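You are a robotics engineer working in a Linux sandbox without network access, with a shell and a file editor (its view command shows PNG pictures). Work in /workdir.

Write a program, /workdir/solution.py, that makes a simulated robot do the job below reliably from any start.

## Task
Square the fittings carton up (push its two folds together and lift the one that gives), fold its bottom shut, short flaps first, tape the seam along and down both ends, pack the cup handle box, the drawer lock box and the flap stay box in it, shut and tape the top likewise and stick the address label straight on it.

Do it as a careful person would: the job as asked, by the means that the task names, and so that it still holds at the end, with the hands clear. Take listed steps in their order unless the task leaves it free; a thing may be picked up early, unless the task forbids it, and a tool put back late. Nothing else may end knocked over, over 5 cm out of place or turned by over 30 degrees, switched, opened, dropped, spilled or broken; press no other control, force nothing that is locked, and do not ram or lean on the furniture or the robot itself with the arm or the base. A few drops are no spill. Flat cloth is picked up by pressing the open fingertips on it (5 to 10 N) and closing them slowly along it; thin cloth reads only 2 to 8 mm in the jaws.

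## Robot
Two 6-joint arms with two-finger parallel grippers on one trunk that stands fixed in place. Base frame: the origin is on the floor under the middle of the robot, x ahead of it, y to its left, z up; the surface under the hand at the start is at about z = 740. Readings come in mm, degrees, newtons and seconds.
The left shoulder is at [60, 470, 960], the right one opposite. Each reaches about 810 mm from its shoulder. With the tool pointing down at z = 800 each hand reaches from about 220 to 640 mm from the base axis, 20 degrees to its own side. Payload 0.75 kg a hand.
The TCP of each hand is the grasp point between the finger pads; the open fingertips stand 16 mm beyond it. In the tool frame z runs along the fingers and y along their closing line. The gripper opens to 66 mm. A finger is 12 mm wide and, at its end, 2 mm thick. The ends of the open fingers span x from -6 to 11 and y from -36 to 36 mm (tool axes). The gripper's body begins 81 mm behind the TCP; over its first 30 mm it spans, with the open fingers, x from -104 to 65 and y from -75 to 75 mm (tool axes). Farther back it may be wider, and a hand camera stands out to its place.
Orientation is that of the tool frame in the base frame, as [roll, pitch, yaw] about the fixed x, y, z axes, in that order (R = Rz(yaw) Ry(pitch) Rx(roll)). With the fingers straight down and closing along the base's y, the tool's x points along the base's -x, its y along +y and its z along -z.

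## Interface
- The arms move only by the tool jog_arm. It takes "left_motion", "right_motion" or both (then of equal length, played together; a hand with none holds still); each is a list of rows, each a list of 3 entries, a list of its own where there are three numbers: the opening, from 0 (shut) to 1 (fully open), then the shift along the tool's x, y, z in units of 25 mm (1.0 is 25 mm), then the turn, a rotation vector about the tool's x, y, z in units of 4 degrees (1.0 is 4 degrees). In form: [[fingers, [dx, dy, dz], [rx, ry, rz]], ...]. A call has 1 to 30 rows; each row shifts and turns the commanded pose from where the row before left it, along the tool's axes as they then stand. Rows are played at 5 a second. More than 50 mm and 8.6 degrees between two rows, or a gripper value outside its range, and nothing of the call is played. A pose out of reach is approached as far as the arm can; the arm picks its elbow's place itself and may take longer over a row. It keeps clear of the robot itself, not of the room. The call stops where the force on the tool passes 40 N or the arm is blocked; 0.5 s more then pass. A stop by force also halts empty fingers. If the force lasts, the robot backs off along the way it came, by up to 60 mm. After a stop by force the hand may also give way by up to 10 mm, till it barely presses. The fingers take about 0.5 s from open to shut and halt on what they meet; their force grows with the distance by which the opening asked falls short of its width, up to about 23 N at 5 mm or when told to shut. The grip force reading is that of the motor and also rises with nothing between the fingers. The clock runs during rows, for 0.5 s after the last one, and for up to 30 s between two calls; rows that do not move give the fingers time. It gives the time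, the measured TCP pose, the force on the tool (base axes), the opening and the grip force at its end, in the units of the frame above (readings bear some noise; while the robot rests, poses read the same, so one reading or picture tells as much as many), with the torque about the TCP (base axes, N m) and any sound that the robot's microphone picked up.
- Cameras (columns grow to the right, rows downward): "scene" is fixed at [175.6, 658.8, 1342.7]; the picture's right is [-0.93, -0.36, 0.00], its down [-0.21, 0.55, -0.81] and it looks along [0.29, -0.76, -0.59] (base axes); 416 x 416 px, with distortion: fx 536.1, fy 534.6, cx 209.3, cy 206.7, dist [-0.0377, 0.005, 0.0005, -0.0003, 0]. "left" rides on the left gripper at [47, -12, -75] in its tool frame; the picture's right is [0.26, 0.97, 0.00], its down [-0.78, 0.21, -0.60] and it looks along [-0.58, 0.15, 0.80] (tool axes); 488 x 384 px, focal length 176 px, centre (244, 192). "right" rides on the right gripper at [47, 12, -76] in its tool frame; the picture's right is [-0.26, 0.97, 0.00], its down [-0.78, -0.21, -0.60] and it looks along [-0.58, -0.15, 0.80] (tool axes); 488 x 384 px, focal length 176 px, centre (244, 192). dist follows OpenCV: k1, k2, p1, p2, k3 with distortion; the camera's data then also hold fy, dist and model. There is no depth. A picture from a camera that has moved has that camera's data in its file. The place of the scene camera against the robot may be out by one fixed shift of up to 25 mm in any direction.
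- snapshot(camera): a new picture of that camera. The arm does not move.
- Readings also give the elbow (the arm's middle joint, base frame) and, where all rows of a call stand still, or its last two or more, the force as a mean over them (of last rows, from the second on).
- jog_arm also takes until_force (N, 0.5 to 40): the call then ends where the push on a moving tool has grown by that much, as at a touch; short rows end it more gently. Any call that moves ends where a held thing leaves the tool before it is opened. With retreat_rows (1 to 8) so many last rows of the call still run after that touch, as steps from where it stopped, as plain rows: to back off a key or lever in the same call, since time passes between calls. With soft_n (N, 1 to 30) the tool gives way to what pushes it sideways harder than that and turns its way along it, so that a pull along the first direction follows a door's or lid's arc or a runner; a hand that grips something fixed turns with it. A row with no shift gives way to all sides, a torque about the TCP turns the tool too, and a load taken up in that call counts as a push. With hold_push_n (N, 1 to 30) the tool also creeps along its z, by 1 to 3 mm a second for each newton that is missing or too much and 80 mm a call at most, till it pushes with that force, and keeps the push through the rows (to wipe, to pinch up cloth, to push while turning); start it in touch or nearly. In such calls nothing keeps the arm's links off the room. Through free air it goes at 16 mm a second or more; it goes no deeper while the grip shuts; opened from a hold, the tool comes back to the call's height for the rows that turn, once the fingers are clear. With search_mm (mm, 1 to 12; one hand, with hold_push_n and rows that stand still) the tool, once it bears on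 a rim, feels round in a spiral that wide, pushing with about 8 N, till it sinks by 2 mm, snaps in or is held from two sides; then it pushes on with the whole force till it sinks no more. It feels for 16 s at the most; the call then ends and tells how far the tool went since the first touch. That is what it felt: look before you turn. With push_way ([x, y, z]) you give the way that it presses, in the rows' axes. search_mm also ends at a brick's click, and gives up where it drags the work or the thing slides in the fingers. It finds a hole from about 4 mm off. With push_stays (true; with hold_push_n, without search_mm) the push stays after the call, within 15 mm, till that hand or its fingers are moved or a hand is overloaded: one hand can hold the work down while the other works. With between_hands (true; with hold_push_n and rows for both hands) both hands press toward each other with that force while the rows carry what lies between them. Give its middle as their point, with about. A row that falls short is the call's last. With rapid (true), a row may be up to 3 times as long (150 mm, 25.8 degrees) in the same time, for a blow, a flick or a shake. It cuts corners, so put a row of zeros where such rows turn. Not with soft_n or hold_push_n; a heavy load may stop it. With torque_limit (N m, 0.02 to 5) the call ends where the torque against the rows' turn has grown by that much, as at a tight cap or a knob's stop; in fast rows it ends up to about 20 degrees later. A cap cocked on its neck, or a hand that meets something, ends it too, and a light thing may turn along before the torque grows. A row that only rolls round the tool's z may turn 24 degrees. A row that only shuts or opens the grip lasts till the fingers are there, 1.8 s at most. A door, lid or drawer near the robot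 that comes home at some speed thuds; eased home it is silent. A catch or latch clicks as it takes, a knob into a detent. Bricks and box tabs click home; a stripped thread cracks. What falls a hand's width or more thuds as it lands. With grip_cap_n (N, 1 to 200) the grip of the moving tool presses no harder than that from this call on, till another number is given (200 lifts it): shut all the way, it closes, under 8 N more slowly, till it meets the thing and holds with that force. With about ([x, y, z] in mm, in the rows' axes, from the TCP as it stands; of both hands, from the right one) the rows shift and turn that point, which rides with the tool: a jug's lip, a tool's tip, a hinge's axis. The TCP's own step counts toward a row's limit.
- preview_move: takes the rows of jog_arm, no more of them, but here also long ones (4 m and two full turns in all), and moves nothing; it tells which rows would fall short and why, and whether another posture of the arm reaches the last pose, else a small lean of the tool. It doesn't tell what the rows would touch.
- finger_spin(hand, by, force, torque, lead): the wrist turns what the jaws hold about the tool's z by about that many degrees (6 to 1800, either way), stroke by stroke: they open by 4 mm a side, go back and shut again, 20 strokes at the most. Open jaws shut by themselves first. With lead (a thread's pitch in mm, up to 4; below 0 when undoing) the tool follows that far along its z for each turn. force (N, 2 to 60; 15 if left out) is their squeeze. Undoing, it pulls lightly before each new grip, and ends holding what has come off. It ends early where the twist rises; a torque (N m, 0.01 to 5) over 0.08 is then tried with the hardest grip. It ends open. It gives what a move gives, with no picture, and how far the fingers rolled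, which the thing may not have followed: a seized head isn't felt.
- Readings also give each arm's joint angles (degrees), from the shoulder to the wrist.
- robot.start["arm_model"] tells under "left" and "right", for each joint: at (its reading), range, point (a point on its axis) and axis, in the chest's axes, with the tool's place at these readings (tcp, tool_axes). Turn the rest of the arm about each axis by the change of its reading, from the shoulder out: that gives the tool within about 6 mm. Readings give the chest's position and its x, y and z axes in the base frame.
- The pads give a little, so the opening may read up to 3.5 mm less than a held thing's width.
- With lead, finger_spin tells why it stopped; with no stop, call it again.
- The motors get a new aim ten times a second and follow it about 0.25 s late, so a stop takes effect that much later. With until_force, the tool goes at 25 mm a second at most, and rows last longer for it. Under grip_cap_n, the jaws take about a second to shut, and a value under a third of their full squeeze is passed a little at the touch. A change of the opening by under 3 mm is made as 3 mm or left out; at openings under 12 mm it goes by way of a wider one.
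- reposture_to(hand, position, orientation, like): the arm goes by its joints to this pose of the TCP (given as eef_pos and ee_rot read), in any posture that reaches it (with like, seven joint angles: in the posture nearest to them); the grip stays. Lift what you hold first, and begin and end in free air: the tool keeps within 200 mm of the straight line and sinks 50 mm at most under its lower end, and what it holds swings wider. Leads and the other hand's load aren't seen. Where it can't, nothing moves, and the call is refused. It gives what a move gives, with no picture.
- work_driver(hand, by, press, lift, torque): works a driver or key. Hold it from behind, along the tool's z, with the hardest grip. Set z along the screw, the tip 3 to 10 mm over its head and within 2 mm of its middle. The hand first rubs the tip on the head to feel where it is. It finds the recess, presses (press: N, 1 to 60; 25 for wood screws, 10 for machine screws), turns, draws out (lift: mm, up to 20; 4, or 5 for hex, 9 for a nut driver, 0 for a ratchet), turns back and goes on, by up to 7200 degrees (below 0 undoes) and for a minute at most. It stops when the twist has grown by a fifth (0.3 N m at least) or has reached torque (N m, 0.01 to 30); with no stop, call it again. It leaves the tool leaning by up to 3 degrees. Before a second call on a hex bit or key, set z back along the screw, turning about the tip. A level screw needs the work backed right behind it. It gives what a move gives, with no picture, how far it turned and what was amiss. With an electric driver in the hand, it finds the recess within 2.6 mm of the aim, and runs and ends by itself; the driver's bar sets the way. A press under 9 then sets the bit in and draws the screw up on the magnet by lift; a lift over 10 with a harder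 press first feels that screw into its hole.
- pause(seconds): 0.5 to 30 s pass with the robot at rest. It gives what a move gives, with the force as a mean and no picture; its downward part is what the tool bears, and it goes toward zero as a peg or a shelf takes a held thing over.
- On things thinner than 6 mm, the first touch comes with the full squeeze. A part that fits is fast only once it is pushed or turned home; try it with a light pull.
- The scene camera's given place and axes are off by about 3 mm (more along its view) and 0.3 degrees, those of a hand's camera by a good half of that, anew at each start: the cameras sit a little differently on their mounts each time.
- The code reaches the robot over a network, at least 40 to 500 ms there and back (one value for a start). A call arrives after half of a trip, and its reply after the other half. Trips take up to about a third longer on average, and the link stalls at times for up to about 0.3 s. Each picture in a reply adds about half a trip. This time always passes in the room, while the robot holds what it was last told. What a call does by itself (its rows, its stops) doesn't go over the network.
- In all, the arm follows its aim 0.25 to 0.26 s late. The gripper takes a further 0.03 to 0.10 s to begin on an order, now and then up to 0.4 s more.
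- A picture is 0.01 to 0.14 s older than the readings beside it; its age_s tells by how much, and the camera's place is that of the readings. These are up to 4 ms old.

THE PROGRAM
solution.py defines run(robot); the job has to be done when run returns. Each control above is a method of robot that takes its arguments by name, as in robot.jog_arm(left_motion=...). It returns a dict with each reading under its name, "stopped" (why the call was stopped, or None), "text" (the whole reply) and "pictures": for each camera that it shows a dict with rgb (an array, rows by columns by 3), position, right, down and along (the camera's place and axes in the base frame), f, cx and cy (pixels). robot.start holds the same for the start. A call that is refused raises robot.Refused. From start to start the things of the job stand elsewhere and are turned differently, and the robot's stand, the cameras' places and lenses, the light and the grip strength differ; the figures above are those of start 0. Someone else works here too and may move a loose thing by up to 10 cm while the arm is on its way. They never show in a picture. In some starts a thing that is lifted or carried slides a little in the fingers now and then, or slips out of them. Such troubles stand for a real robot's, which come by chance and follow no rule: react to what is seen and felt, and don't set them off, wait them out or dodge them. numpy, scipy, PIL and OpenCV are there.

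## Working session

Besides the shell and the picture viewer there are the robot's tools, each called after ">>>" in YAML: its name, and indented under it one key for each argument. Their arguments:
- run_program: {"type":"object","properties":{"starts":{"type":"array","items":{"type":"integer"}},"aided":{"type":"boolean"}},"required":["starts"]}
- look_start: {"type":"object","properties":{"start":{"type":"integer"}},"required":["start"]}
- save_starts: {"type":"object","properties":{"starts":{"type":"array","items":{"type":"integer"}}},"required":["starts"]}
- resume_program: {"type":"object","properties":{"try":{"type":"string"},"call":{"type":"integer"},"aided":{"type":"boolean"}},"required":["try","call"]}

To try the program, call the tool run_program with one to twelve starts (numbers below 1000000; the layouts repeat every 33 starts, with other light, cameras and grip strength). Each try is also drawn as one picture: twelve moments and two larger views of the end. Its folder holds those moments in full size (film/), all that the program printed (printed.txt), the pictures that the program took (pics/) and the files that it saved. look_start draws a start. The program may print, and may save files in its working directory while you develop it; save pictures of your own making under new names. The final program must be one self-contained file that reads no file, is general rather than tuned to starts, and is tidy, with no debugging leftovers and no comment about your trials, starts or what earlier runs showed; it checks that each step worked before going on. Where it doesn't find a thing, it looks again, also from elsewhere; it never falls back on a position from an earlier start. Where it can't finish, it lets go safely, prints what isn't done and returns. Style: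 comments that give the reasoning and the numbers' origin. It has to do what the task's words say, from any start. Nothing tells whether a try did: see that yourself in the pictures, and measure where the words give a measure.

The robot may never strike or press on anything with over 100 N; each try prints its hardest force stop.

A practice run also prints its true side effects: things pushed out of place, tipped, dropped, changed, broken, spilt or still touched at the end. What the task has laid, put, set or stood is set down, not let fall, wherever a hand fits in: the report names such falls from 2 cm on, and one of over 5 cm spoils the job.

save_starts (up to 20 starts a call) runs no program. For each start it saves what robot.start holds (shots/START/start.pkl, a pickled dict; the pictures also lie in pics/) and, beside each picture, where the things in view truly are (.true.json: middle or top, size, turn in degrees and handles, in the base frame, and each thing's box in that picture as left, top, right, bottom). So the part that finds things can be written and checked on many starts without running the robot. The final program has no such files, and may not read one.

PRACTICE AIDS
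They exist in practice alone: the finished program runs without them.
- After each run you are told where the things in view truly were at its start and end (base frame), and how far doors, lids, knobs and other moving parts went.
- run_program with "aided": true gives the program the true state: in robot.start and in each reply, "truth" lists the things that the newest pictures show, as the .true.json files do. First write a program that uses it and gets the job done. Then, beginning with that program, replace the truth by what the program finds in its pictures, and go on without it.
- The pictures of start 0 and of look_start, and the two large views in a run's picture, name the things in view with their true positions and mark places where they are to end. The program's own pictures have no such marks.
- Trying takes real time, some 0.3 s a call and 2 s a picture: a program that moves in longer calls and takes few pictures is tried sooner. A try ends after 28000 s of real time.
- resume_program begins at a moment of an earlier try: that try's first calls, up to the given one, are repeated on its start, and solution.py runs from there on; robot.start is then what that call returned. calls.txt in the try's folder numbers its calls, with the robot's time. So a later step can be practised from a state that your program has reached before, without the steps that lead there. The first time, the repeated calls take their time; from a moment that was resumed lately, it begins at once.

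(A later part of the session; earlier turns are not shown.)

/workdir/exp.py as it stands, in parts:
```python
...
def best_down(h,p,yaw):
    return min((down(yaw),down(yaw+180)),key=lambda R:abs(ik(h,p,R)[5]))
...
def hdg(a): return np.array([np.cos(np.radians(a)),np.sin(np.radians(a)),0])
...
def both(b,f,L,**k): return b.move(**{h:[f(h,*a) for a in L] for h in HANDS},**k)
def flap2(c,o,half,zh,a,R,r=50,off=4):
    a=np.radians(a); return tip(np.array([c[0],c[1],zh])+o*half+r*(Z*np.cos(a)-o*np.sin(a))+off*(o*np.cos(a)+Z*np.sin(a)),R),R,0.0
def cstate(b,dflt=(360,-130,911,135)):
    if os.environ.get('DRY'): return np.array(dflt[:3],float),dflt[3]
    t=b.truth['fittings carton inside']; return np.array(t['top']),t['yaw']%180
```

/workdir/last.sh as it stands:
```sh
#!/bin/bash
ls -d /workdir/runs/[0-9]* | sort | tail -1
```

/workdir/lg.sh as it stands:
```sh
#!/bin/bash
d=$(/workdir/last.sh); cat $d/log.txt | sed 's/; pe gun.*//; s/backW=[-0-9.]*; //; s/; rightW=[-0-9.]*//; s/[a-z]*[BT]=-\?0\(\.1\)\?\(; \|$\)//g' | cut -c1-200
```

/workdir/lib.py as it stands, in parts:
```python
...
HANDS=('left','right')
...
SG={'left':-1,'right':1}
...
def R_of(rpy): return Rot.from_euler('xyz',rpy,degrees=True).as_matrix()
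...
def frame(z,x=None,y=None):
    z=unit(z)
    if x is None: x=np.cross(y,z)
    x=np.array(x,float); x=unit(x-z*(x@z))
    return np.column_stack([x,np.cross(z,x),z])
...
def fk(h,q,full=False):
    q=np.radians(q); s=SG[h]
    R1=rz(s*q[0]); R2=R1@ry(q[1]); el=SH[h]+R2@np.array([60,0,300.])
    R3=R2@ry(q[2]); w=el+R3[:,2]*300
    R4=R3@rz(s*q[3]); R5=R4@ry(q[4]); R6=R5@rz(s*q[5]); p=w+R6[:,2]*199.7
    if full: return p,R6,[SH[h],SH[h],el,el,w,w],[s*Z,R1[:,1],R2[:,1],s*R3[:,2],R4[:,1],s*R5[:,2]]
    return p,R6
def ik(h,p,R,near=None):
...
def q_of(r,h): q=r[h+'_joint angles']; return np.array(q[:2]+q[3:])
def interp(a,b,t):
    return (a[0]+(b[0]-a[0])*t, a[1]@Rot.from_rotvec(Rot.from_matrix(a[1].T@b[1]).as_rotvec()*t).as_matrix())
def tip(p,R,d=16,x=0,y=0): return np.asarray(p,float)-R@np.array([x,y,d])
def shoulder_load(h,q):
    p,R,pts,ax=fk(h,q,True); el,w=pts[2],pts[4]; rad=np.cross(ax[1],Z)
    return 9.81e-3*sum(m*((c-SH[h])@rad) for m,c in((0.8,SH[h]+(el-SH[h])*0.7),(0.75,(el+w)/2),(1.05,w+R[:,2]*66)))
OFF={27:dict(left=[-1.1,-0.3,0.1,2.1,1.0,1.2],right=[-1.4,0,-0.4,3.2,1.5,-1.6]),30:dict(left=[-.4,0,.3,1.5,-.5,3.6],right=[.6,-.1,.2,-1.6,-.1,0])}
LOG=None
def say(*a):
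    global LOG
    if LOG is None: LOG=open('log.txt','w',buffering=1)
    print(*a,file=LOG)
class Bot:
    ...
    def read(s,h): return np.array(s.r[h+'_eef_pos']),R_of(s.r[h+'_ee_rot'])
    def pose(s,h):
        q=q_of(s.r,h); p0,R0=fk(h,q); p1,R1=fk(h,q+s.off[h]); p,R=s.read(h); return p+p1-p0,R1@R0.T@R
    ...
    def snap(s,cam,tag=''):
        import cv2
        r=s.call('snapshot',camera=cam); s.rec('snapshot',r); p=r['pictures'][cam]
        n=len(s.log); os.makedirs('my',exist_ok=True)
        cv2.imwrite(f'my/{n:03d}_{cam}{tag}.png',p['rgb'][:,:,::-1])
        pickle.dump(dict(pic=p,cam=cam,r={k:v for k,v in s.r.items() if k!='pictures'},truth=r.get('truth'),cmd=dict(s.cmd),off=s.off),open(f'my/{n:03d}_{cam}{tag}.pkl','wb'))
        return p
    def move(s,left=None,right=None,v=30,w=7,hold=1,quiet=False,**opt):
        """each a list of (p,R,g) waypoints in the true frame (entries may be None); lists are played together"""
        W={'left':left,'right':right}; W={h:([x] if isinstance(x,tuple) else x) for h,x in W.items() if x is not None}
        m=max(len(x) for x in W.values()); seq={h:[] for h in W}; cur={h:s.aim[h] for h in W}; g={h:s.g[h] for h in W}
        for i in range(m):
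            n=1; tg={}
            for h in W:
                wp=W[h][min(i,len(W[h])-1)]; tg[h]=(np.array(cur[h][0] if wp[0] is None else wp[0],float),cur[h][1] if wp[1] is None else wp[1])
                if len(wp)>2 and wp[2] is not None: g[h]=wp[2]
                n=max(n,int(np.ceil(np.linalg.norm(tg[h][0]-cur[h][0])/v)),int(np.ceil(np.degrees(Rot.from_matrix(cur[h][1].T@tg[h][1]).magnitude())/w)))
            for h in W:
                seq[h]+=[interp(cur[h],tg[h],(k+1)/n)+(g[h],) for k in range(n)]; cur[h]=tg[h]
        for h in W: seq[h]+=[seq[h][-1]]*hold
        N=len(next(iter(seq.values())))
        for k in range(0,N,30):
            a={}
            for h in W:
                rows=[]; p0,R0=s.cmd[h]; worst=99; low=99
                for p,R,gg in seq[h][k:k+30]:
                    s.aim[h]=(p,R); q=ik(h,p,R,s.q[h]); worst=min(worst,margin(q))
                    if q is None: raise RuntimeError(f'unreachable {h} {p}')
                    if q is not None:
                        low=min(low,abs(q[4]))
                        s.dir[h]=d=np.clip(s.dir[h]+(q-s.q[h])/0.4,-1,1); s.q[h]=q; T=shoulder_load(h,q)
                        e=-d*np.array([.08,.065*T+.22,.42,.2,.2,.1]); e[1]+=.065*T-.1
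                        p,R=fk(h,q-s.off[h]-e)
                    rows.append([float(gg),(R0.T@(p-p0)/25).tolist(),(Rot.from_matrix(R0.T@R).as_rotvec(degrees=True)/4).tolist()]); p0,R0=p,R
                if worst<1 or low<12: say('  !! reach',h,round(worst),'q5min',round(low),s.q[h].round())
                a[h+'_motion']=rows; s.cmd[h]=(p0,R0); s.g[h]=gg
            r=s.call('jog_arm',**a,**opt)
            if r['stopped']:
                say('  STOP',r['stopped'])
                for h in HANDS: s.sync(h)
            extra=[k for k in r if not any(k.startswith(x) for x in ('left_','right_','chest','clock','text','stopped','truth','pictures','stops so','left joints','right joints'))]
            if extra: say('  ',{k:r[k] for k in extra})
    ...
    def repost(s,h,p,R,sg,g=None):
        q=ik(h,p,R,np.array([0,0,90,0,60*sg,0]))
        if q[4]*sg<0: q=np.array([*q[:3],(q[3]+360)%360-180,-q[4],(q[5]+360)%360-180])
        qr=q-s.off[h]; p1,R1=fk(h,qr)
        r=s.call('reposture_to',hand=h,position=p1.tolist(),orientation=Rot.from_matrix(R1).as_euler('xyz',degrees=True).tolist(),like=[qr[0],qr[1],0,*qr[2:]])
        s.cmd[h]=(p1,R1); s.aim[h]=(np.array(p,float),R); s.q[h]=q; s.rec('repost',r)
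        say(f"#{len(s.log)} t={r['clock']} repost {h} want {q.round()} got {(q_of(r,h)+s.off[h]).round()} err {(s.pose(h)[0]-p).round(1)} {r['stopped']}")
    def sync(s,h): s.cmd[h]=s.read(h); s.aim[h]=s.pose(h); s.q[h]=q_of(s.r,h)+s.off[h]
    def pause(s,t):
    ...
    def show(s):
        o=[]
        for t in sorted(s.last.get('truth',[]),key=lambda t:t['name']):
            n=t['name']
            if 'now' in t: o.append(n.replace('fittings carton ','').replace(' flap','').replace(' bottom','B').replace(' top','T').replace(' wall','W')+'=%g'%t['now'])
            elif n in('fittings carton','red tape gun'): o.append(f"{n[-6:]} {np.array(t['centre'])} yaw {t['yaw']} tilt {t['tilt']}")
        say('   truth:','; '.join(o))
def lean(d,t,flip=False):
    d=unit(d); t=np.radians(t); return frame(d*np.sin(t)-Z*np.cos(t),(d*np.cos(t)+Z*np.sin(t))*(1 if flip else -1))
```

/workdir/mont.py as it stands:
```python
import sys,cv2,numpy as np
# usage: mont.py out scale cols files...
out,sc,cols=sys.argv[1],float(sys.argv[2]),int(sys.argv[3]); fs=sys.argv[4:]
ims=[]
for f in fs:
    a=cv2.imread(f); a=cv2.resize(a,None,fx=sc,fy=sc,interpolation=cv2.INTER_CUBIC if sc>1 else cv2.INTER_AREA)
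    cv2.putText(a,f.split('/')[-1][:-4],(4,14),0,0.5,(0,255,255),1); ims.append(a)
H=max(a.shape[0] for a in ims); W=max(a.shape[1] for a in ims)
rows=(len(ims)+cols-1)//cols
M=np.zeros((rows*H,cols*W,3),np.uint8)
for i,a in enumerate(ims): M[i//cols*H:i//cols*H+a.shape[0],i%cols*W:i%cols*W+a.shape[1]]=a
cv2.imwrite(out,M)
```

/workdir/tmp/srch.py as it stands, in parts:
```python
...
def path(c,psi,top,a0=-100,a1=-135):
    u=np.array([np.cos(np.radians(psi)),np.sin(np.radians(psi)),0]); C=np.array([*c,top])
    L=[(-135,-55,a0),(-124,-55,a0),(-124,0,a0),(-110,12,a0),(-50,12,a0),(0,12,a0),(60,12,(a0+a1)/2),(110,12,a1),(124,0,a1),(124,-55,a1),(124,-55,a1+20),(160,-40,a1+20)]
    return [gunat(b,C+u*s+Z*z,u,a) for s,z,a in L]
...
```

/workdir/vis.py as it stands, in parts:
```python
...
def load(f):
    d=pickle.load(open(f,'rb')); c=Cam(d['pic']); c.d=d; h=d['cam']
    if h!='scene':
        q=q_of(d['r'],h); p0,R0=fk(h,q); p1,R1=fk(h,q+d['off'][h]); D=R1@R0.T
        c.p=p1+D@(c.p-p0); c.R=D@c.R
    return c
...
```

```bash
cd /workdir; cat > tmp/stiff.py <<'E'
import sys,glob; sys.path.insert(0,'/workdir')
from lib import *
D={h:[] for h in HANDS}
for f in sorted(glob.glob('runs/02[0-4]*/log.pkl')+glob.glob('runs/01[0-1]*/log.pkl')):
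    L=pickle.load(open(f,'rb')); bad=False
    for e in L:
        r=e['r']
        if r.get('stopped'): bad=True
        if e['name']!='jog' or bad: continue
        for h in HANDS:
            q=q_of(r,h); p0,R0=fk(h,q); p,R=np.array(r[h+'_eef_pos']),R_of(r[h+'_ee_rot'])
            qc=ik(h,e['cmd'][h][0]-(p-p0),(R@R0.T).T@e['cmd'][h][1],q)
            if qc is None or abs(q[4])<20: continue
            _,_,pts,ax=fk(h,q,True); F=np.array(r[h+'_wrist_force']); M=np.array(r[h+'_torque'])
            tau=[a@(np.cross((p-c)/1000,F)+M) for c,a in zip(pts,ax)]
            D[h].append(np.r_[q-qc,tau,e['dir'][h],shoulder_load(h,q)])
for h in HANDS:
    A=np.unique(np.array(D[h]).round(3),axis=0); print(h,len(A))
    for j in range(6):
        M=np.c_[A[:,6+j],np.ones(len(A)),A[:,12+j],A[:,18]]; w=np.ones(len(A))
        for _ in range(10):
            k=np.linalg.lstsq(M*w[:,None],A[:,j]*w,rcond=None)[0]; res=A[:,j]-M@k; w=1/np.sqrt(1+(res/.1)**2)
        print(j+1,'deg/Nm,const,dir,load',k.round(3),'mad %.2f'%np.median(abs(res)),'tau range',A[:,6+j].min().round(1),A[:,6+j].max().round(1))
E
python3 tmp/stiff.py; python3 - <<'E'
import pickle
L=pickle.load(open('/workdir/runs/025_start27/log.pkl','rb'))
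print(L[59]['r']['text'][:900])
E
```

```text
left 132
1 deg/Nm,const,dir,load [ 0.55  0.06 -0.18 -0.01] mad 0.17 tau range -3.9 1.3
2 deg/Nm,const,dir,load [ 0.06 -0.24 -0.69  0.06] mad 0.15 tau range -3.7 2.6
3 deg/Nm,const,dir,load [ 0.22  0.35 -0.33 -0.05] mad 0.14 tau range -3.0 3.4
4 deg/Nm,const,dir,load [ 0.33  2.15 -0.19 -0.24] mad 0.22 tau range -0.9 0.3
5 deg/Nm,const,dir,load [ 0.04  0.21 -0.28 -0.03] mad 0.15 tau range -1.9 1.7
6 deg/Nm,const,dir,load [ 3.08 -1.41  0.01  0.2 ] mad 0.32 tau range -0.2 0.1
right 132
1 deg/Nm,const,dir,load [ 0.67 -0.21 -0.28  0.04] mad 0.13 tau range -5.1 0.8
2 deg/Nm,const,dir,load [ 0.15  0.7  -0.49 -0.1 ] mad 0.09 tau range -9.5 1.0
3 deg/Nm,const,dir,load [ 0.22  0.35 -0.28 -0.07] mad 0.10 tau range -7.2 1.4
4 deg/Nm,const,dir,load [ 0.24  1.18 -0.23 -0.18] mad 0.21 tau range -1.6 1.0
5 deg/Nm,const,dir,load [ 0.28  0.51 -0.13 -0.07] mad 0.16 tau range -2.6 1.5
6 deg/Nm,const,dir,load [ 3.77 -1.05 -0.11  0.17] mad 0.15 tau range -0.4 0.6
clock: 160.6
left_eef_pos: [341.7, 91.1, 926.1]
left_ee_rot: [175.2, 73.9, 79.7]
left_wrist_force: [0.2, -1.3, 0.7]
left_torque: [0.07, 0.01, 0.12]
left_opening: 65.5
left_gripper_force: 0.0
left_joint angles: [32.1, 21.8, 0.0, 119.7, -78.9, -60.9, 38.0]
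left_elbow: [201.0, 381.0, 1216.0]
right_eef_pos: [326.8, -291.6, 866.8]
right_ee_rot: [173.3, 73.0, -92.9]
right_wrist_force: [0.2, 0.7, 0.1]
right_torque: [-0.04, 0.04, -0.02]
right_opening: 65.9
right_gripper_force: 0.1
right_joint angles: [-2.4, 24.8, 0.0, 135.6, 78.1, 76.2, -157.9]
right_elbow: [240.0, -478.3, 1207.1]
chest position: [0.0, 0.0, 959.9]
chest axes: [[1.0, 0.0, 0.0], [0.0, 1.0, 0.0], [0.0, 0.0, 1.0]]
```

```bash
cd /workdir; cat > tmp/stiff.py <<'E'
import sys,glob; sys.path.insert(0,'/workdir')
from lib import *
D=[]
for f in sorted(glob.glob('runs/0[0-2][0-9]*/log.pkl')):
    try: L=pickle.load(open(f,'rb'))
    except Exception: continue
    for h in HANDS:
        prev=None
        for e in L:
            if not isinstance(e,dict) or 'dir' not in e: break
            r=e['r']
            if r.get('stopped') or e['name']=='repost': prev=None; continue
            if e['name']!='jog': continue
            q=q_of(r,h); p0,R0=fk(h,q); p,R=np.array(r[h+'_eef_pos']),R_of(r[h+'_ee_rot'])
            qc=ik(h,e['cmd'][h][0]-(p-p0),(R@R0.T).T@e['cmd'][h][1],q)
            if qc is None or abs(q[4])<20: prev=None; continue
            _,_,pts,ax=fk(h,q,True); F=np.array(r.get(h+'_mean force',r[h+'_wrist_force'])); M=np.array(r[h+'_torque'])
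            tau=np.array([a@(np.cross((p-c)/1000,F)+M) for c,a in zip(pts,ax)])
            cur=(q,q-qc,tau,F)
            if prev is not None and np.abs(q-prev[0]).max()<8 and np.linalg.norm(F-prev[3])>5: D.append(np.r_[cur[1]-prev[1],tau-prev[2]])
            prev=cur
A=np.unique(np.array(D).round(3),axis=0); print(len(A))
for j in range(6):
    M=A[:,6+j:7+j]; w=np.ones(len(A))
    for _ in range(10):
        k=np.linalg.lstsq(M*w[:,None],A[:,j]*w,rcond=None)[0]; res=A[:,j]-M@k; w=1/np.sqrt(1+(res/.1)**2)
    print(j+1,'deg/Nm',k.round(3),'Nm/rad',(57.3/k).round(),'mad %.2f'%np.median(abs(res)),'rms tau',M.std().round(2))
E
python3 tmp/stiff.py
```

```text
94
1 deg/Nm [0.82] Nm/rad [70.] mad 0.32 rms tau 1.96
2 deg/Nm [0.25] Nm/rad [231.] mad 0.43 rms tau 1.93
3 deg/Nm [0.36] Nm/rad [160.] mad 0.26 rms tau 1.63
4 deg/Nm [0.69] Nm/rad [82.] mad 0.28 rms tau 0.58
5 deg/Nm [0.27] Nm/rad [216.] mad 0.22 rms tau 0.93
6 deg/Nm [4.96] Nm/rad [12.] mad 0.32 rms tau 0.12
```

```bash
cd /workdir; cat > solution.py <<'E'
import sys; sys.path.insert(0,'/workdir')
from exp import *
def run(robot):
    b=Bot(robot)
    for R in (lean(X,5),lean(Y,35)):
        P=np.array([330,-470,740.]) if R[1,2]>.2 else np.array([360,-480,740.])
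        b.move(right=[(tip(P+Z*200,R),R,0.0),(tip(P+Z*20,R),R)],hold=3)
        for d in ([0,0,5],[0,0,-3],[0,0,-8],[0,0,-13],[0,0,-18],[6,0,-18],[12,0,-18],[0,0,-18],[-10,0,-18],[0,0,-18],[0,6,-18],[0,12,-18],[0,0,-18],[0,-12,-18],[0,0,-18],[0,0,-8],[0,0,10],[0,0,30]):
            b.move(right=(tip(P+d,R),R),v=4,hold=4)
E
python3 dry.py 27
```

```text
dry lines 38
```

>>> run_program:
  starts: [27]

```text
start 27: the program ran to its end; ended at 72 s after 38 calls; force stops 27, the hardest at 59 N; side effects: none; picture: runs/026_start27/film.png
truly, at the start (base frame, mm): fittings carton middle [380.0, -155.0, 742.0], turned -90.0 degrees; cup handle box middle [277.0, 168.0, 761.0], turned 119.0 degrees; fittings carton inside top [335.0, -155.0, 818.0], turned -90.0 degrees; drawer lock box middle [398.0, 225.0, 760.0], turned -78.0 degrees; flap stay box middle [404.0, 70.0, 757.0], turned -167.0 degrees; address label middle [505.0, 140.0, 815.0], turned -90.0 degrees; fittings carton back wall middle [380.0, -305.0, 751.0], turned to 178.0 degrees (shut 90.0, open 0.0); fittings carton back bottom flap middle [291.0, -305.0, 751.0], turned to 0.0 degrees (shut 90.0, open 0.0); fittings carton left wall middle [380.0, -120.0, 748.0], turned to 2.0 degrees (shut 90.0, open 0.0); fittings carton front bottom flap middle [291.0, -155.0, 742.0], turned to 0.0 degrees (shut 90.0, open 0.0); fittings carton left bottom flap middle [295.0, -120.0, 748.0], turned to 0.0 degrees (shut 90.0, open 0.0); fittings carton back top flap middle [469.0, -305.0, 751.0], turned to 0.0 degrees (shut 90.0, open 0.0); fittings carton front top flap middle [469.0, -155.0, 742.0], turned to 0.0 degrees (shut 90.0, open 0.0); fittings carton left top flap middle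 [465.0, -120.0, 748.0], turned to 0.0 degrees (shut 90.0, open 0.0); label feeder middle [531.0, 140.0, 777.0], turned -90.0 degrees; leaflet middle [739.0, -230.0, 873.0], turned -90.0 degrees
truly, at the end (base frame, mm): fittings carton middle [380.0, -155.0, 742.0], turned -90.0 degrees; cup handle box middle [277.0, 168.0, 761.0], turned 119.0 degrees; fittings carton inside top [335.0, -155.0, 818.0], turned -90.0 degrees; drawer lock box middle [398.0, 225.0, 760.0], turned -78.0 degrees; flap stay box middle [404.0, 70.0, 757.0], turned -167.0 degrees; address label middle [505.0, 140.0, 815.0], turned -90.0 degrees; red tape gun middle [404.0, -566.0, 769.0], turned 10.0 degrees; fittings carton right bottom flap middle [295.0, -340.0, 744.0], turned to -0.0 degrees (shut 90.0, open 0.0); fittings carton right wall middle [380.0, -340.0, 744.0], turned to 2.0 degrees (shut 90.0, open 0.0); fittings carton back bottom flap middle [291.0, -305.0, 751.0], turned to 0.0 degrees (shut 90.0, open 0.0); fittings carton back wall middle [380.0, -305.0, 751.0], turned to 178.0 degrees (shut 90.0, open 0.0); fittings carton right top flap middle [465.0, -340.0, 744.0], turned to -0.0 degrees (shut 90.0, open 0.0); fittings carton back top flap middle [469.0, -305.0, 751.0], turned to 0.0 degrees (shut 90.0, open 0.0); fittings carton front bottom flap middle [291.0, -155.0, 742.0], turned to 0.0 degrees (shut 90.0, open 0.0); fittings carton front top flap middle [469.0, -155.0, 742.0], turned to 0.0 degrees (shut 90.0, open 0.0); fittings carton left bottom flap middle [295.0, -120.0, 748.0], turned to 0.0 degrees (shut 90.0, open 0.0)
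truly, parts that move: fittings carton back wall turns from 90 (shut) to 0 (open) degrees: 178 at the start, 178 to 178 on the way, 178 at the end; fittings carton back bottom flap turns from 90 (shut) to 0 (open) degrees: 0 at the start, 0 to 0 on the way, 0 at the end; fittings carton left wall turns from 90 (shut) to 0 (open) degrees: 2 at the start, 2 to 2 on the way, 2 at the end; fittings carton front bottom flap turns from 90 (shut) to 0 (open) degrees: 0 at the start, 0 to 0 on the way, 0 at the end; fittings carton left bottom flap turns from 90 (shut) to 0 (open) degrees: 0 at the start, 0 to 0 on the way, 0 at the end; fittings carton back top flap turns from 90 (shut) to 0 (open) degrees: 0 at the start, 0 to 0 on the way, 0 at the end; fittings carton front top flap turns from 90 (shut) to 0 (open) degrees: 0 at the start, 0 to 0 on the way, 0 at the end; fittings carton left top flap turns from 90 (shut) to 0 (open) degrees: 0 at the start, 0 to 0 on the way, 0 at the end
```

```bash
cd /workdir; cat > tmp/stiff2.py <<'E'
import sys,glob; sys.path.insert(0,'/workdir')
from lib import *
L=pickle.load(open(sorted(glob.glob('runs/0*/log.pkl'))[-1],'rb')); h='right'; A=[]
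for e in L:
    r=e['r']
    q=q_of(r,h); p0,R0=fk(h,q); p,R=np.array(r[h+'_eef_pos']),R_of(r[h+'_ee_rot'])
    qc=ik(h,e['cmd'][h][0],e['cmd'][h][1],q); qm=ik(h,p,R,q)
    _,_,pts,ax=fk(h,q,True); F=np.array(r.get(h+'_mean force',r[h+'_wrist_force'])); M=np.array(r[h+'_torque'])
    tau=np.array([a@(np.cross((p-c)/1000,F)+M) for c,a in zip(pts,ax)])
    print((qm-qc),tau,F.round(),r['stopped'] or ''); A.append(np.r_[qm-qc,tau])
A=np.array(A)
for j in range(6):
    k=np.polyfit(A[:,6+j],A[:,j],1); print(j+1,k,(np.polyval(k,A[:,6+j])-A[:,j]).std().round(2))
E
python3 tmp/stiff2.py
```

```text
[ 0.26 -0.52 -0.3   1.67  0.15 -1.13] [ 0.03 -0.41 -0.37  0.   -0.02 -0.  ] [1. 0. 1.] 
[ 0.14 -0.26 -0.35  1.74  0.14 -1.32] [-0.08 -0.45 -0.33 -0.02 -0.01 -0.01] [ 0. -0.  2.] 
[ 0.26 -1.3  -0.2   1.34  0.85 -0.82] [-0.47 -5.99  0.47 -0.07  1.67  0.02] [-9. -1. 28.] 
[0. 0. 0. 0. 0. 0.] [-0.02 -1.02  0.11  0.03  0.29  0.02] [-2.  0.  5.] stopped in row 3 (right hand): the force on the tool passed its limit at 44 N (the readings are from after the stop); the commanded pose is now the measured one
[0. 0. 0. 0. 0. 0.] [ 0.31 -2.51 -0.7   0.09  0.1   0.02] [-2.  1.  9.] stopped in row 4 (right hand): the force on the tool passed its limit at 51 N (the readings are from after the stop); the commanded pose is now the measured one
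[0. 0. 0. 0. 0. 0.] [ 0.58 -1.68 -0.07  0.1   0.24 -0.02] [-2.  2.  7.] stopped in row 5 (right hand): the force on the tool passed its limit at 49 N (the readings are from after the stop); the commanded pose is now the measured one
[0. 0. 0. 0. 0. 0.] [ 0.12 -1.06  0.42  0.06  0.43  0.02] [-2.  0.  5.] stopped in row 5 (right hand): the force on the tool passed its limit at 49 N (the readings are from after the stop); the commanded pose is now the measured one
[0. 0. 0. 0. 0. 0.] [-0.02 -1.39 -0.38  0.02  0.1   0.02] [-1.  0.  5.] stopped in row 5 (right hand): the force on the tool passed its limit at 51 N (the readings are from after the stop); the commanded pose is now the measured one
[0. 0. 0. 0. 0. 0.] [ 0.36 -1.37 -1.05  0.06 -0.33 -0.02] [1. 1. 4.] stopped in row 6 (right hand): the force on the tool passed its limit at 59 N (the readings are from after the stop); the commanded pose is now the measured one
[0. 0. 0. 0. 0. 0.] [ 0.01 -1.59 -0.56  0.07 -0.03  0.05] [-1.  0.  6.] stopped in row 6 (right hand): the force on the tool passed its limit at 51 N (the readings are from after the stop); the commanded pose is now the measured one
[0. 0. 0. 0. 0. 0.] [ 0.13 -1.17  0.53 -0.01  0.47 -0.02] [-3.  0.  6.] stopped in row 5 (right hand): the force on the tool passed its limit at 50 N (the readings are from after the stop); the commanded pose is now the measured one
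[0. 0. 0. 0. 0. 0.] [ 0.34 -1.22  0.24  0.1   0.33  0.02] [-2.  1.  6.] stopped in row 6 (right hand): the force on the tool passed its limit at 48 N (the readings are from after the stop); the commanded pose is now the measured one
[0. 0. 0. 0. 0. 0.] [-0.12 -1.13 -0.09 -0.01  0.14  0.  ] [-1. -0.  5.] stopped in row 6 (right hand): the force on the tool passed its limit at 46 N (the readings are from after the stop); the commanded pose is now the measured one
[0. 0. 0. 0. 0. 0.] [ 0.22 -1.19 -0.15  0.06  0.13  0.02] [-1.  1.  5.] stopped in row 6 (right hand): the force on the tool passed its limit at 48 N (the readings are from after the stop); the commanded pose is now the measured one
[0. 0. 0. 0. 0. 0.] [ 0.19 -1.37 -0.15  0.14  0.14  0.08] [-2.  1.  6.] stopped in row 6 (right hand): the force on the tool passed its limit at 48 N (the readings are from after the stop); the commanded pose is now the measured one
[0. 0. 0. 0. 0. 0.] [-0.05 -1.28 -0.12 -0.03  0.18 -0.01] [-1. -0.  5.] stopped in row 6 (right hand): the force on the tool passed its limit at 46 N (the readings are from after the stop); the commanded pose is now the measured one
[ 0.62 -2.44  0.97 -0.11  0.83  0.6 ] [ 0.77 -6.09  1.97  0.23  2.22  0.03] [-13.   3.  30.] 
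[-0.07  0.01  0.54  0.26 -0.04 -0.51] [ 0.06  0.52 -0.06  0.   -0.21 -0.02] [ 1.  0. -3.] 
[-0.14  0.08  0.7   0.73  0.07 -1.1 ] [ 0.09  0.69  0.36  0.   -0.02 -0.03] [ 0.  0. -3.] 
[-0.05 -1.13  0.17 -0.5   0.57  0.4 ] [ 0.07 -0.17  0.1  -0.03  0.24 -0.03] [-0.  0.  1.] 
[-0.05 -1.16  0.56 -0.19  0.65 -0.15] [ 0.18  0.06  0.7  -0.08  0.47  0.01] [-1.  1.  1.] 
[-0.4  -1.86  0.83 -0.57  1.73  0.26] [-0.19 -4.41  2.58 -0.41  3.47  0.07] [-10.  -0.  26.] 
[0. 0. 0. 0. 0. 0.] [ 0.03 -0.94  0.34  0.04  0.63  0.03] [-1.  0.  5.] stopped in row 3 (right hand): the force on the tool passed its limit at 41 N (the readings are from after the stop); the commanded pose is now the measured one
[0. 0. 0. 0. 0. 0.] [ 0.01 -0.41  0.52 -0.1   0.48  0.04] [-2.  0.  3.] stopped in row 4 (right hand): the force on the tool passed its limit at 47 N (the readings are from after the stop); the commanded pose is now the measured one
[0. 0. 0. 0. 0. 0.] [ 0.03 -0.62  0.37 -0.1   0.49 -0.04] [-1.  0.  4.] stopped in row 5 (right hand): the force on the tool passed its limit at 44 N (the readings are from after the stop); the commanded pose is now the measured one
[0. 0. 0. 0. 0. 0.] [-0.29 -1.25  0.69 -0.24  0.88  0.02] [-3. -1.  7.] stopped in row 5 (right hand): the force on the tool passed its limit at 52 N (the readings are from after the stop); the commanded pose is now the measured one
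[0. 0. 0. 0. 0. 0.] [-0.68 -1.5   0.16 -0.28  0.61  0.  ] [-2. -3.  7.] stopped in row 4 (right hand): the force on the tool passed its limit at 49 N (the readings are from after the stop); the commanded pose is now the measured one
[0. 0. 0. 0. 0. 0.] [-0.39 -0.96  0.22 -0.19  0.46 -0.  ] [-2. -2.  5.] stopped in row 5 (right hand): the force on the tool passed its limit at 49 N (the readings are from after the stop); the commanded pose is now the measured one
[0. 0. 0. 0. 0. 0.] [ 0.27 -0.64  0.21  0.03  0.49 -0.04] [-1.  1.  3.] stopped in row 5 (right hand): the force on the tool passed its limit at 52 N (the readings are from after the stop); the commanded pose is now the measured one
[0. 0. 0. 0. 0. 0.] [ 0.02 -0.98  0.13  0.02  0.59  0.01] [-1.  0.  5.] stopped in row 5 (right hand): the force on the tool passed its limit at 47 N (the readings are from after the stop); the commanded pose is now the measured one
[0. 0. 0. 0. 0. 0.] [ 0.18 -0.63  0.81 -0.15  0.78 -0.  ] [-2.  1.  5.] stopped in row 5 (right hand): the force on the tool passed its limit at 57 N (the readings are from after the stop); the commanded pose is now the measured one
[0. 0. 0. 0. 0. 0.] [ 0.33 -0.42  0.7  -0.05  0.7  -0.  ] [-2.  1.  4.] stopped in row 4 (right hand): the force on the tool passed its limit at 46 N (the readings are from after the stop); the commanded pose is now the measured one
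[0. 0. 0. 0. 0. 0.] [-0.19 -0.58  0.61 -0.21  0.55  0.03] [-2. -1.  4.] stopped in row 5 (right hand): the force on the tool passed its limit at 52 N (the readings are from after the stop); the commanded pose is now the measured one
[0. 0. 0. 0. 0. 0.] [-0.36 -0.83  0.49 -0.26  0.54  0.  ] [-2. -1.  5.] stopped in row 5 (right hand): the force on the tool passed its limit at 47 N (the readings are from after the stop); the commanded pose is now the measured one
[0. 0. 0. 0. 0. 0.] [-0.27 -1.45  0.03 -0.01  0.66  0.02] [-1. -1.  7.] stopped in row 5 (right hand): the force on the tool passed its limit at 52 N (the readings are from after the stop); the commanded pose is now the measured one
[0. 0. 0. 0. 0. 0.] [-0.05 -0.13 -0.28  0.11  0.    0.  ] [ 1. -0.  0.] stopped in row 5 (right hand): the force on the tool passed its limit at 50 N (the readings are from after the stop); the commanded pose is now the measured one
[-0.32  0.85 -0.1   0.7  -0.12 -0.79] [-0.27  0.2  -0.81  0.13 -0.5   0.  ] [ 2. -1. -2.] 
[-0.23  0.82 -0.07  0.35 -0.44 -0.5 ] [-0.27  0.16 -0.84  0.11 -0.7   0.02] [ 2. -1. -3.] 
1 [ 0.18 -0.  ] 0.14
2 [0.3  0.18] 0.43
3 [0.26 0.03] 0.21
4 [0.55 0.15] 0.47
5 [ 0.42 -0.07] 0.2
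6 [ 3.15 -0.16] 0.39
```

```bash
cd /workdir
python3 - <<'E'
s=open('lib.py').read()
s=s.replace("""                if len(wp)>2 and wp[2] is not None: g[h]=wp[2]
""","""                if len(wp)>2 and wp[2] is not None: g[h]=wp[2]
                F1[h]=np.array(wp[3] if len(wp)>3 else np.zeros(3),float)
""")
s=s.replace("m=max(len(x) for x in W.values());","s.F=s.mem.setdefault('F',{h:np.zeros(3) for h in HANDS}); s.F=s.mem['F']=dict(s.F); F1={}; m=max(len(x) for x in W.values());")
s=s.replace("seq[h]+=[interp(cur[h],tg[h],(k+1)/n)+(g[h],) for k in range(n)]; cur[h]=tg[h]","seq[h]+=[interp(cur[h],tg[h],(k+1)/n)+(g[h],s.F[h]+(F1[h]-s.F[h])*(k+1)/n) for k in range(n)]; cur[h]=tg[h]; s.F[h]=F1[h]")
s=s.replace("for p,R,gg in seq[h][k:k+30]:","for p,R,gg,F in seq[h][k:k+30]:")
s=s.replace("                        p,R=fk(h,q-s.off[h]-e)\n","""                        _,_,pts,ax=fk(h,q,True); at=p+R[:,2]*12
                        if len(F)==6: at=p+F[3:]
                        e-=COMP*np.array([a@np.cross((at-c)/1000,F[:3]) for c,a in zip(pts,ax)])
                        p,R=fk(h,q-s.off[h]-e)
""")
s=s.replace("LOG=None\n","COMP=np.array([.3,.25,.27,.5,.4,3.5])\nLOG=None\n")
s=s.replace("F1[h]=np.array(wp[3] if len(wp)>3 else np.zeros(3),float)","F1[h]=np.r_[wp[3] if len(wp)>3 else np.zeros(3),np.zeros(6)][:6]; F1[h][3:]=F1[h][3:] if F1[h][3:].any() else tg[h][1][:,2]*12")
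s=s.replace("{h:np.zeros(3) for h in HANDS}); s.F","{h:np.zeros(6) for h in HANDS}); s.F")
s=s.replace("    def sync(s,h):","""    def trim(s,*hs):
        if os.environ.get('DRY'): return
        for h in hs or HANDS:
            p,R=s.pose(h); s.cmd[h]=(s.cmd[h][0]+p-s.aim[h][0],R@s.aim[h][1].T@s.cmd[h][1])
    def sync(s,h):""")
open('lib.py','w').write(s)
E
cat > solution.py <<'E'
import sys; sys.path.insert(0,'/workdir')
from exp import *
def run(robot):
    b=Bot(robot,'024',73)
    b.move(left=(b.aim['left'][0]+[0,60,90],None),right=(b.aim['right'][0]+[0,0,90],None)); b.trim()
    c=np.array([352,-150,978.]); T=np.array([355,-115,978.])
    def pin(c,psi,dz=0,g=None):
        n=hdg(psi-90); return c-n*77+Z*dz,best_down('right',c-n*77,psi-90),g
    b.move(right=[pin(c,89,70,0.6),pin(c,89,45)]); b.trim('right'); b.move(right=pin(c,89),v=15); b.move(right=pin(c,89,0,0.0),hold=3,grip_cap_n=200)
    b.move(right=[pin(c+(T-c)*k/6,89+46*k/6,0.5) for k in range(1,7)],v=15,w=5); b.move(right=pin(T,135,0,0.5),hold=3); b.move(right=pin(T,135,70)); b.snap('scene'); b.show()
    c,psi=cstate(b,(355,-115,911,135)); u=hdg(psi); n=hdg(psi-90); say(c,psi)
    RR={'left':lean(-Y,45),'right':lean(Y,45)}
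    lf=lambda h,a,r=55,off=4: flap2(c,-SG[h]*n,77,917,a,RR[h],r,off)
    both(b,lf,[(0,125,30),(0,55,30)]); b.trim(); b.snap('scene')
    for A in ((0,10,20),(30,40,50),(60,70,80),(90,)):
        both(b,lf,[(a,) for a in A],v=8); b.show()
    b.snap('scene')
    both(b,lf,[(a,) for a in (70,50,30,15)],v=10); b.snap('scene'); b.show()
E
python3 dry.py 27 024 73
```

```text
dry lines 20
```

>>> resume_program:
  try: "runs/024_start27"
  call: 73
  aided: true

```text
start 27: the program ran to its end; ended at 228 s after 17 calls; force stops 0; side effects: fittings carton front bottom is still touched; fittings carton back bottom is still touched; picture: runs/027_start27/film.png
truly, at the start (base frame, mm): fittings carton middle [380.0, -155.0, 742.0], turned -90.0 degrees; cup handle box middle [277.0, 168.0, 761.0], turned 119.0 degrees; fittings carton inside top [335.0, -155.0, 818.0], turned -90.0 degrees; drawer lock box middle [398.0, 225.0, 760.0], turned -78.0 degrees; flap stay box middle [404.0, 70.0, 757.0], turned -167.0 degrees; address label middle [505.0, 140.0, 815.0], turned -90.0 degrees; fittings carton back wall middle [380.0, -305.0, 751.0], turned to 178.0 degrees (shut 90.0, open 0.0); fittings carton back bottom flap middle [291.0, -305.0, 751.0], turned to 0.0 degrees (shut 90.0, open 0.0); fittings carton left wall middle [380.0, -120.0, 748.0], turned to 2.0 degrees (shut 90.0, open 0.0); fittings carton front bottom flap middle [291.0, -155.0, 742.0], turned to 0.0 degrees (shut 90.0, open 0.0); fittings carton left bottom flap middle [295.0, -120.0, 748.0], turned to 0.0 degrees (shut 90.0, open 0.0); fittings carton back top flap middle [469.0, -305.0, 751.0], turned to 0.0 degrees (shut 90.0, open 0.0); fittings carton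 front top flap middle [469.0, -155.0, 742.0], turned to 0.0 degrees (shut 90.0, open 0.0); fittings carton left top flap middle [465.0, -120.0, 748.0], turned to 0.0 degrees (shut 90.0, open 0.0); label feeder middle [531.0, 140.0, 777.0], turned -90.0 degrees; leaflet middle [739.0, -230.0, 873.0], turned -90.0 degrees
truly, at the end (base frame, mm): fittings carton middle [331.0, -139.0, 868.0], turned -51.0 degrees; cup handle box middle [252.0, 399.0, 761.0], turned 90.0 degrees; fittings carton inside top [391.0, -90.0, 912.0], turned -51.0 degrees; flap stay box middle [339.0, 347.0, 757.0], turned -180.0 degrees; address label middle [505.0, 140.0, 815.0], turned -90.0 degrees; fittings carton front bottom flap middle [334.0, -136.0, 956.0], turned to 5.0 degrees (shut 90.0, open 0.0); fittings carton back bottom flap middle [449.0, -43.0, 955.0], turned to 3.5 degrees (shut 90.0, open 0.0); fittings carton back wall middle [451.0, -42.0, 866.0], turned to 90.5 degrees (shut 90.0, open 0.0); fittings carton right bottom flap middle [440.0, -150.0, 929.0], turned to 66.3 degrees (shut 90.0, open 0.0); fittings carton left bottom flap middle [342.0, -30.0, 931.0], turned to 62.5 degrees (shut 90.0, open 0.0); fittings carton right wall middle [461.0, -177.0, 867.0], turned to 89.5 degrees (shut 90.0, open 0.0); fittings carton left wall middle [320.0, -4.0, 867.0], turned to 89.6 degrees (shut 90.0, open 0.0); fittings carton front top flap middle [330.0, -139.0, 779.0], turned to 0.3 degrees (shut 90.0, open 0.0); fittings carton back top flap middle [449.0, -44.0, 778.0], turned to 2.5 degrees (shut 90.0, open 0.0); fittings carton right top flap middle [461.0, -178.0, 782.0], turned to -0.0 degrees (shut 90.0, open 0.0); fittings carton left top flap middle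 [320.0, -4.0, 782.0], turned to -0.0 degrees (shut 90.0, open 0.0)
truly, parts that move: fittings carton back wall turns from 90 (shut) to 0 (open) degrees: 178 at the start, 88.1 to 178 on the way, 90.5 at the end; fittings carton back bottom flap turns from 90 (shut) to 0 (open) degrees: 0 at the start, -0.1 to 6.2 on the way, 3.5 at the end; fittings carton left wall turns from 90 (shut) to 0 (open) degrees: 2 at the start, 2 to 91.9 on the way, 89.6 at the end; fittings carton front bottom flap turns from 90 (shut) to 0 (open) degrees: 0 at the start, 0 to 5.7 on the way, 5 at the end; fittings carton left bottom flap turns from 90 (shut) to 0 (open) degrees: 0 at the start, 0 to 120.2 on the way, 62.5 at the end; fittings carton back top flap turns from 90 (shut) to 0 (open) degrees: 0 at the start, 0 to 9.4 on the way, 2.5 at the end; fittings carton front top flap turns from 90 (shut) to 0 (open) degrees: 0 at the start, -7.2 to 2.4 on the way, 0.3 at the end; fittings carton left top flap turns from 90 (shut) to 0 (open) degrees: 0 at the start, 0 to 0 on the way, -0 at the end
```

```bash
cd /workdir; ./lg.sh; d=$(./last.sh); python3 mont.py tmp/m.png 0.9 4 $d/my/*.png
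```

```text
#74 t=198.4 l [ 351.   18. 1066.] err [-0.7  1.3  2.7] a0.3 F [ 3. -4.  2.] o 0.0 | r [ 343. -256. 1066.] err [-0.5  0.3 -0.3] a0.3 F [ 1.  1. -2.] o 0.0
#75 t=202.2 r [ 275. -149. 1023.] err [ 2.2 -0.1  1.3] a0.5 F [1. 0. 2.] o 40.2
#76 t=203.6 r [ 275. -149.  978.] err [ 0.1  0.4 -0.2] a0.4 F [0. 1. 1.] o 40.2
#77 t=205.2 r [ 275. -149.  978.] err [ 0.2  0.4 -0.6] a0.2 F [0. 0. 4.] o 2.3
#78 t=208.3 r [ 301. -169.  978.] err [-0.   0.7 -0. ] a0.5 F [-2. -2.  0.] o 2.3
#79 t=209.7 r [ 301. -169.  978.] err [0.8 0.7 0.4] a0.1 F [-1. -2. -0.] o 33.1
#80 t=211.1 r [ 301. -169. 1048.] err [ 0.1  0.2 -0.8] a0.4 F [ 0. -0. -2.] o 33.1
   truth: carton [ 298. -167.  866.] yaw -46.0 tilt 90; backT=0.7; frontT=-1; leftB=62.3; leftW=87.2; rightB=66.3; 
[ 353. -113.  911.] 134.0
#82 t=215.4 l [430. -27. 983.] err [-0.1 -0.3  0.8] a0.3 F [1. 0. 2.] o 0.0 | r [ 276. -199.  983.] err [-1.1  0.2 -0.3] a0.3 F [ 0. -0.  1.] o 0.0
#84 t=217.9 l [398. -59. 981.] err [18.4 12.7 -2.6] a2.0 F [2. 6. 1.] o 0.0 | r [ 308. -167.  981.] err [-2.9  0.6 -0.8] a0.7 F [-6. -6.  3.] o 0.0
   truth: carton [ 304. -158.  866.] yaw -51.0 tilt 90; backB=5.8; backT=1; frontB=5.6; frontT=-1; leftB=62.4; leftW=89.9; rightB=66.3; 
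#85 t=219.8 l [380. -76. 967.] err [58.4 36.  10.1] a6.5 F [ 8. 12.  8.] o 0.0 | r [ 326. -150.  967.] err [-7.   0.9  3.2] a1.3 F [-14. -14.  10.] o 0.0
   truth: carton [ 319. -142.  866.] yaw -55.0 tilt 90; backB=6.2; backT=9.4; frontB=5.7; frontT=-7.2; leftB=62.5; leftW=89.7; rightB=66.2; 
  STOP stopped in row 5 (left hand): the arm was blocked; the commanded pose is now the measured one
#86 t=221.4 l [452. -34. 970.] err [0. 0. 0.] a0.0 F [-1.  1. -1.] o 0.0 | r [ 323. -142.  957.] err [0. 0. 0.] a0.0 F [-0.  0. -0.] o 0.0
   truth: carton [ 329. -136.  866.] yaw -54.0 tilt 90; backB=4.8; backT=2.9; frontB=4.9; leftB=62.3; leftW=89.6; rightB=66.2; 
  STOP stopped in row 14 (left hand): the arm was blocked; the commanded pose is now the measured one
#87 t=224.6 l [459. -32. 964.] err [0. 0. 0.] a0.0 F [-1.  2. -0.] o 0.0 | r [ 329. -138.  952.] err [0. 0. 0.] a0.0 F [-2. -2.  4.] o 0.0
   truth: carton [ 334. -134.  866.] yaw -53.0 tilt 90; backB=5; backT=5.8; frontB=5.6; frontT=-3; leftB=62.4; leftW=89.9; rightB=66.3; 
  STOP stopped in row 12 (left hand): the arm was blocked; the commanded pose is now the measured one
#89 t=227.7 l [453. -31. 963.] err [0. 0. 0.] a0.0 F [1. 1. 1.] o 0.0 | r [ 326. -142.  954.] err [0. 0. 0.] a0.0 F [-1. -2.  2.] o 0.0
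   truth: carton [ 331. -139.  868.] yaw -51.0 tilt 90; backB=3.5; backT=2.5; frontB=5; frontT=0.3; leftB=62.5; leftW=89.6; rightB=66.3; 
```

View /workdir/tmp/m.png

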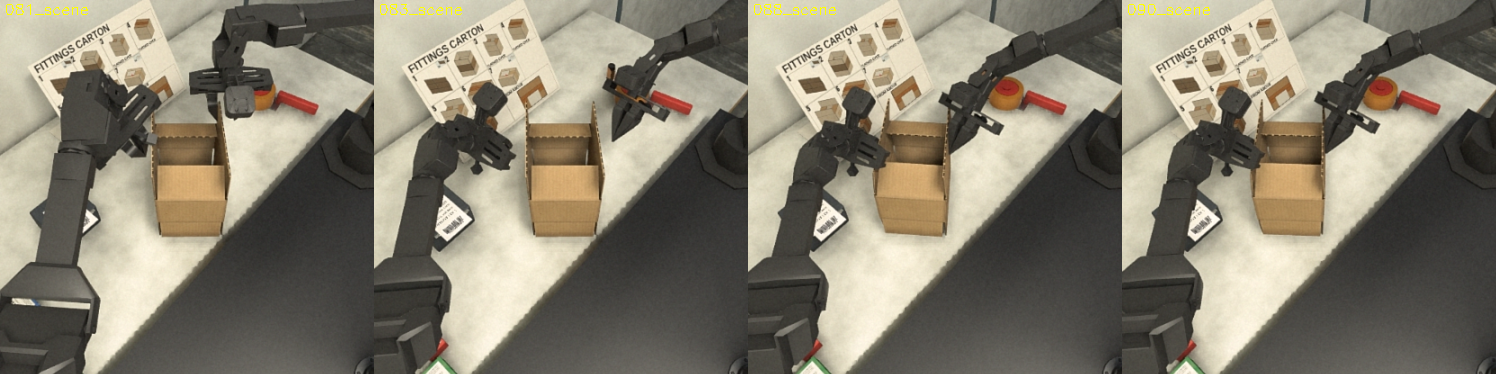

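```bash
cd /workdir
sed -i 's/COMP=np.array(\[.3,/COMP=np.array([.6,/' lib.py
cat > solution.py <<'E'
import sys; sys.path.insert(0,'/workdir')
from exp import *
def run(robot):
    b=Bot(robot,'027',81)
    c,psi=cstate(b,(355,-115,911,135)); u=hdg(psi); n=hdg(psi-90); say(c,psi)
    def cr(h,depth,gap):
        s=-SG[h]; R=frame(-Z,-n); return tip(np.array([c[0],c[1],915-depth])+u*s*(114-gap/2),R),R,gap/66
    both(b,cr,[(-90,40),(-45,40)]); b.trim(); b.snap('scene')
    both(b,cr,[(0,40),(20,40)],v=8); b.show()
    both(b,cr,[(35,40)],v=8); b.show()
    for g in (28,20,14,8):
        both(b,cr,[(35,g)],v=8,hold=3); b.show()
    b.snap('scene')
    both(b,cr,[(35,40),(35,40),(-45,40),(-90,40)],v=10); b.snap('scene'); b.show()
E
python3 dry.py 27 027 81
```

```text
dry lines 1Traceback (most recent call last):
  File "/workdir/dry.py", line 42, in <module>
    try: runpy.run_path('/workdir/solution.py')['run'](Fake(int(a[0]) if a else 27,*( (a[1],int(a[2])) if len(a)>1 else ())))
         ~~~~~~~~~~~~~~~~~~~~~~~~~~~~~~~~~~~~~~~~~~~~~^^^^^^^^^^^^^^^^^^^^^^^^^^^^^^^^^^^^^^^^^^^^^^^^^^^^^^^^^^^^^^^^^^^^^^^
  File "/workdir/solution.py", line 8, in run
    both(b,cr,[(-90,40),(-45,40)]); b.trim(); b.snap('scene')
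    ~~~~^^^^^^^^^^^^^^^^^^^^^^^^^^
  File "/workdir/exp.py", line 77, in both
    def both(b,f,L,**k): return b.move(**{h:[f(h,*a) for a in L] for h in HANDS},**k)
                                ~~~~~~^^^^^^^^^^^^^^^^^^^^^^^^^^^^^^^^^^^^^^^^^^^^^^^
  File "/workdir/lib.py", line 108, in move
    if q is None: raise RuntimeError(f'unreachable {h} {p}')
                  ^^^^^^^^^^^^^^^^^^^^^^^^^^^^^^^^^^^^^^^^^^
RuntimeError: unreachable left [ 302.89  -33.1  1031.3 ]
```

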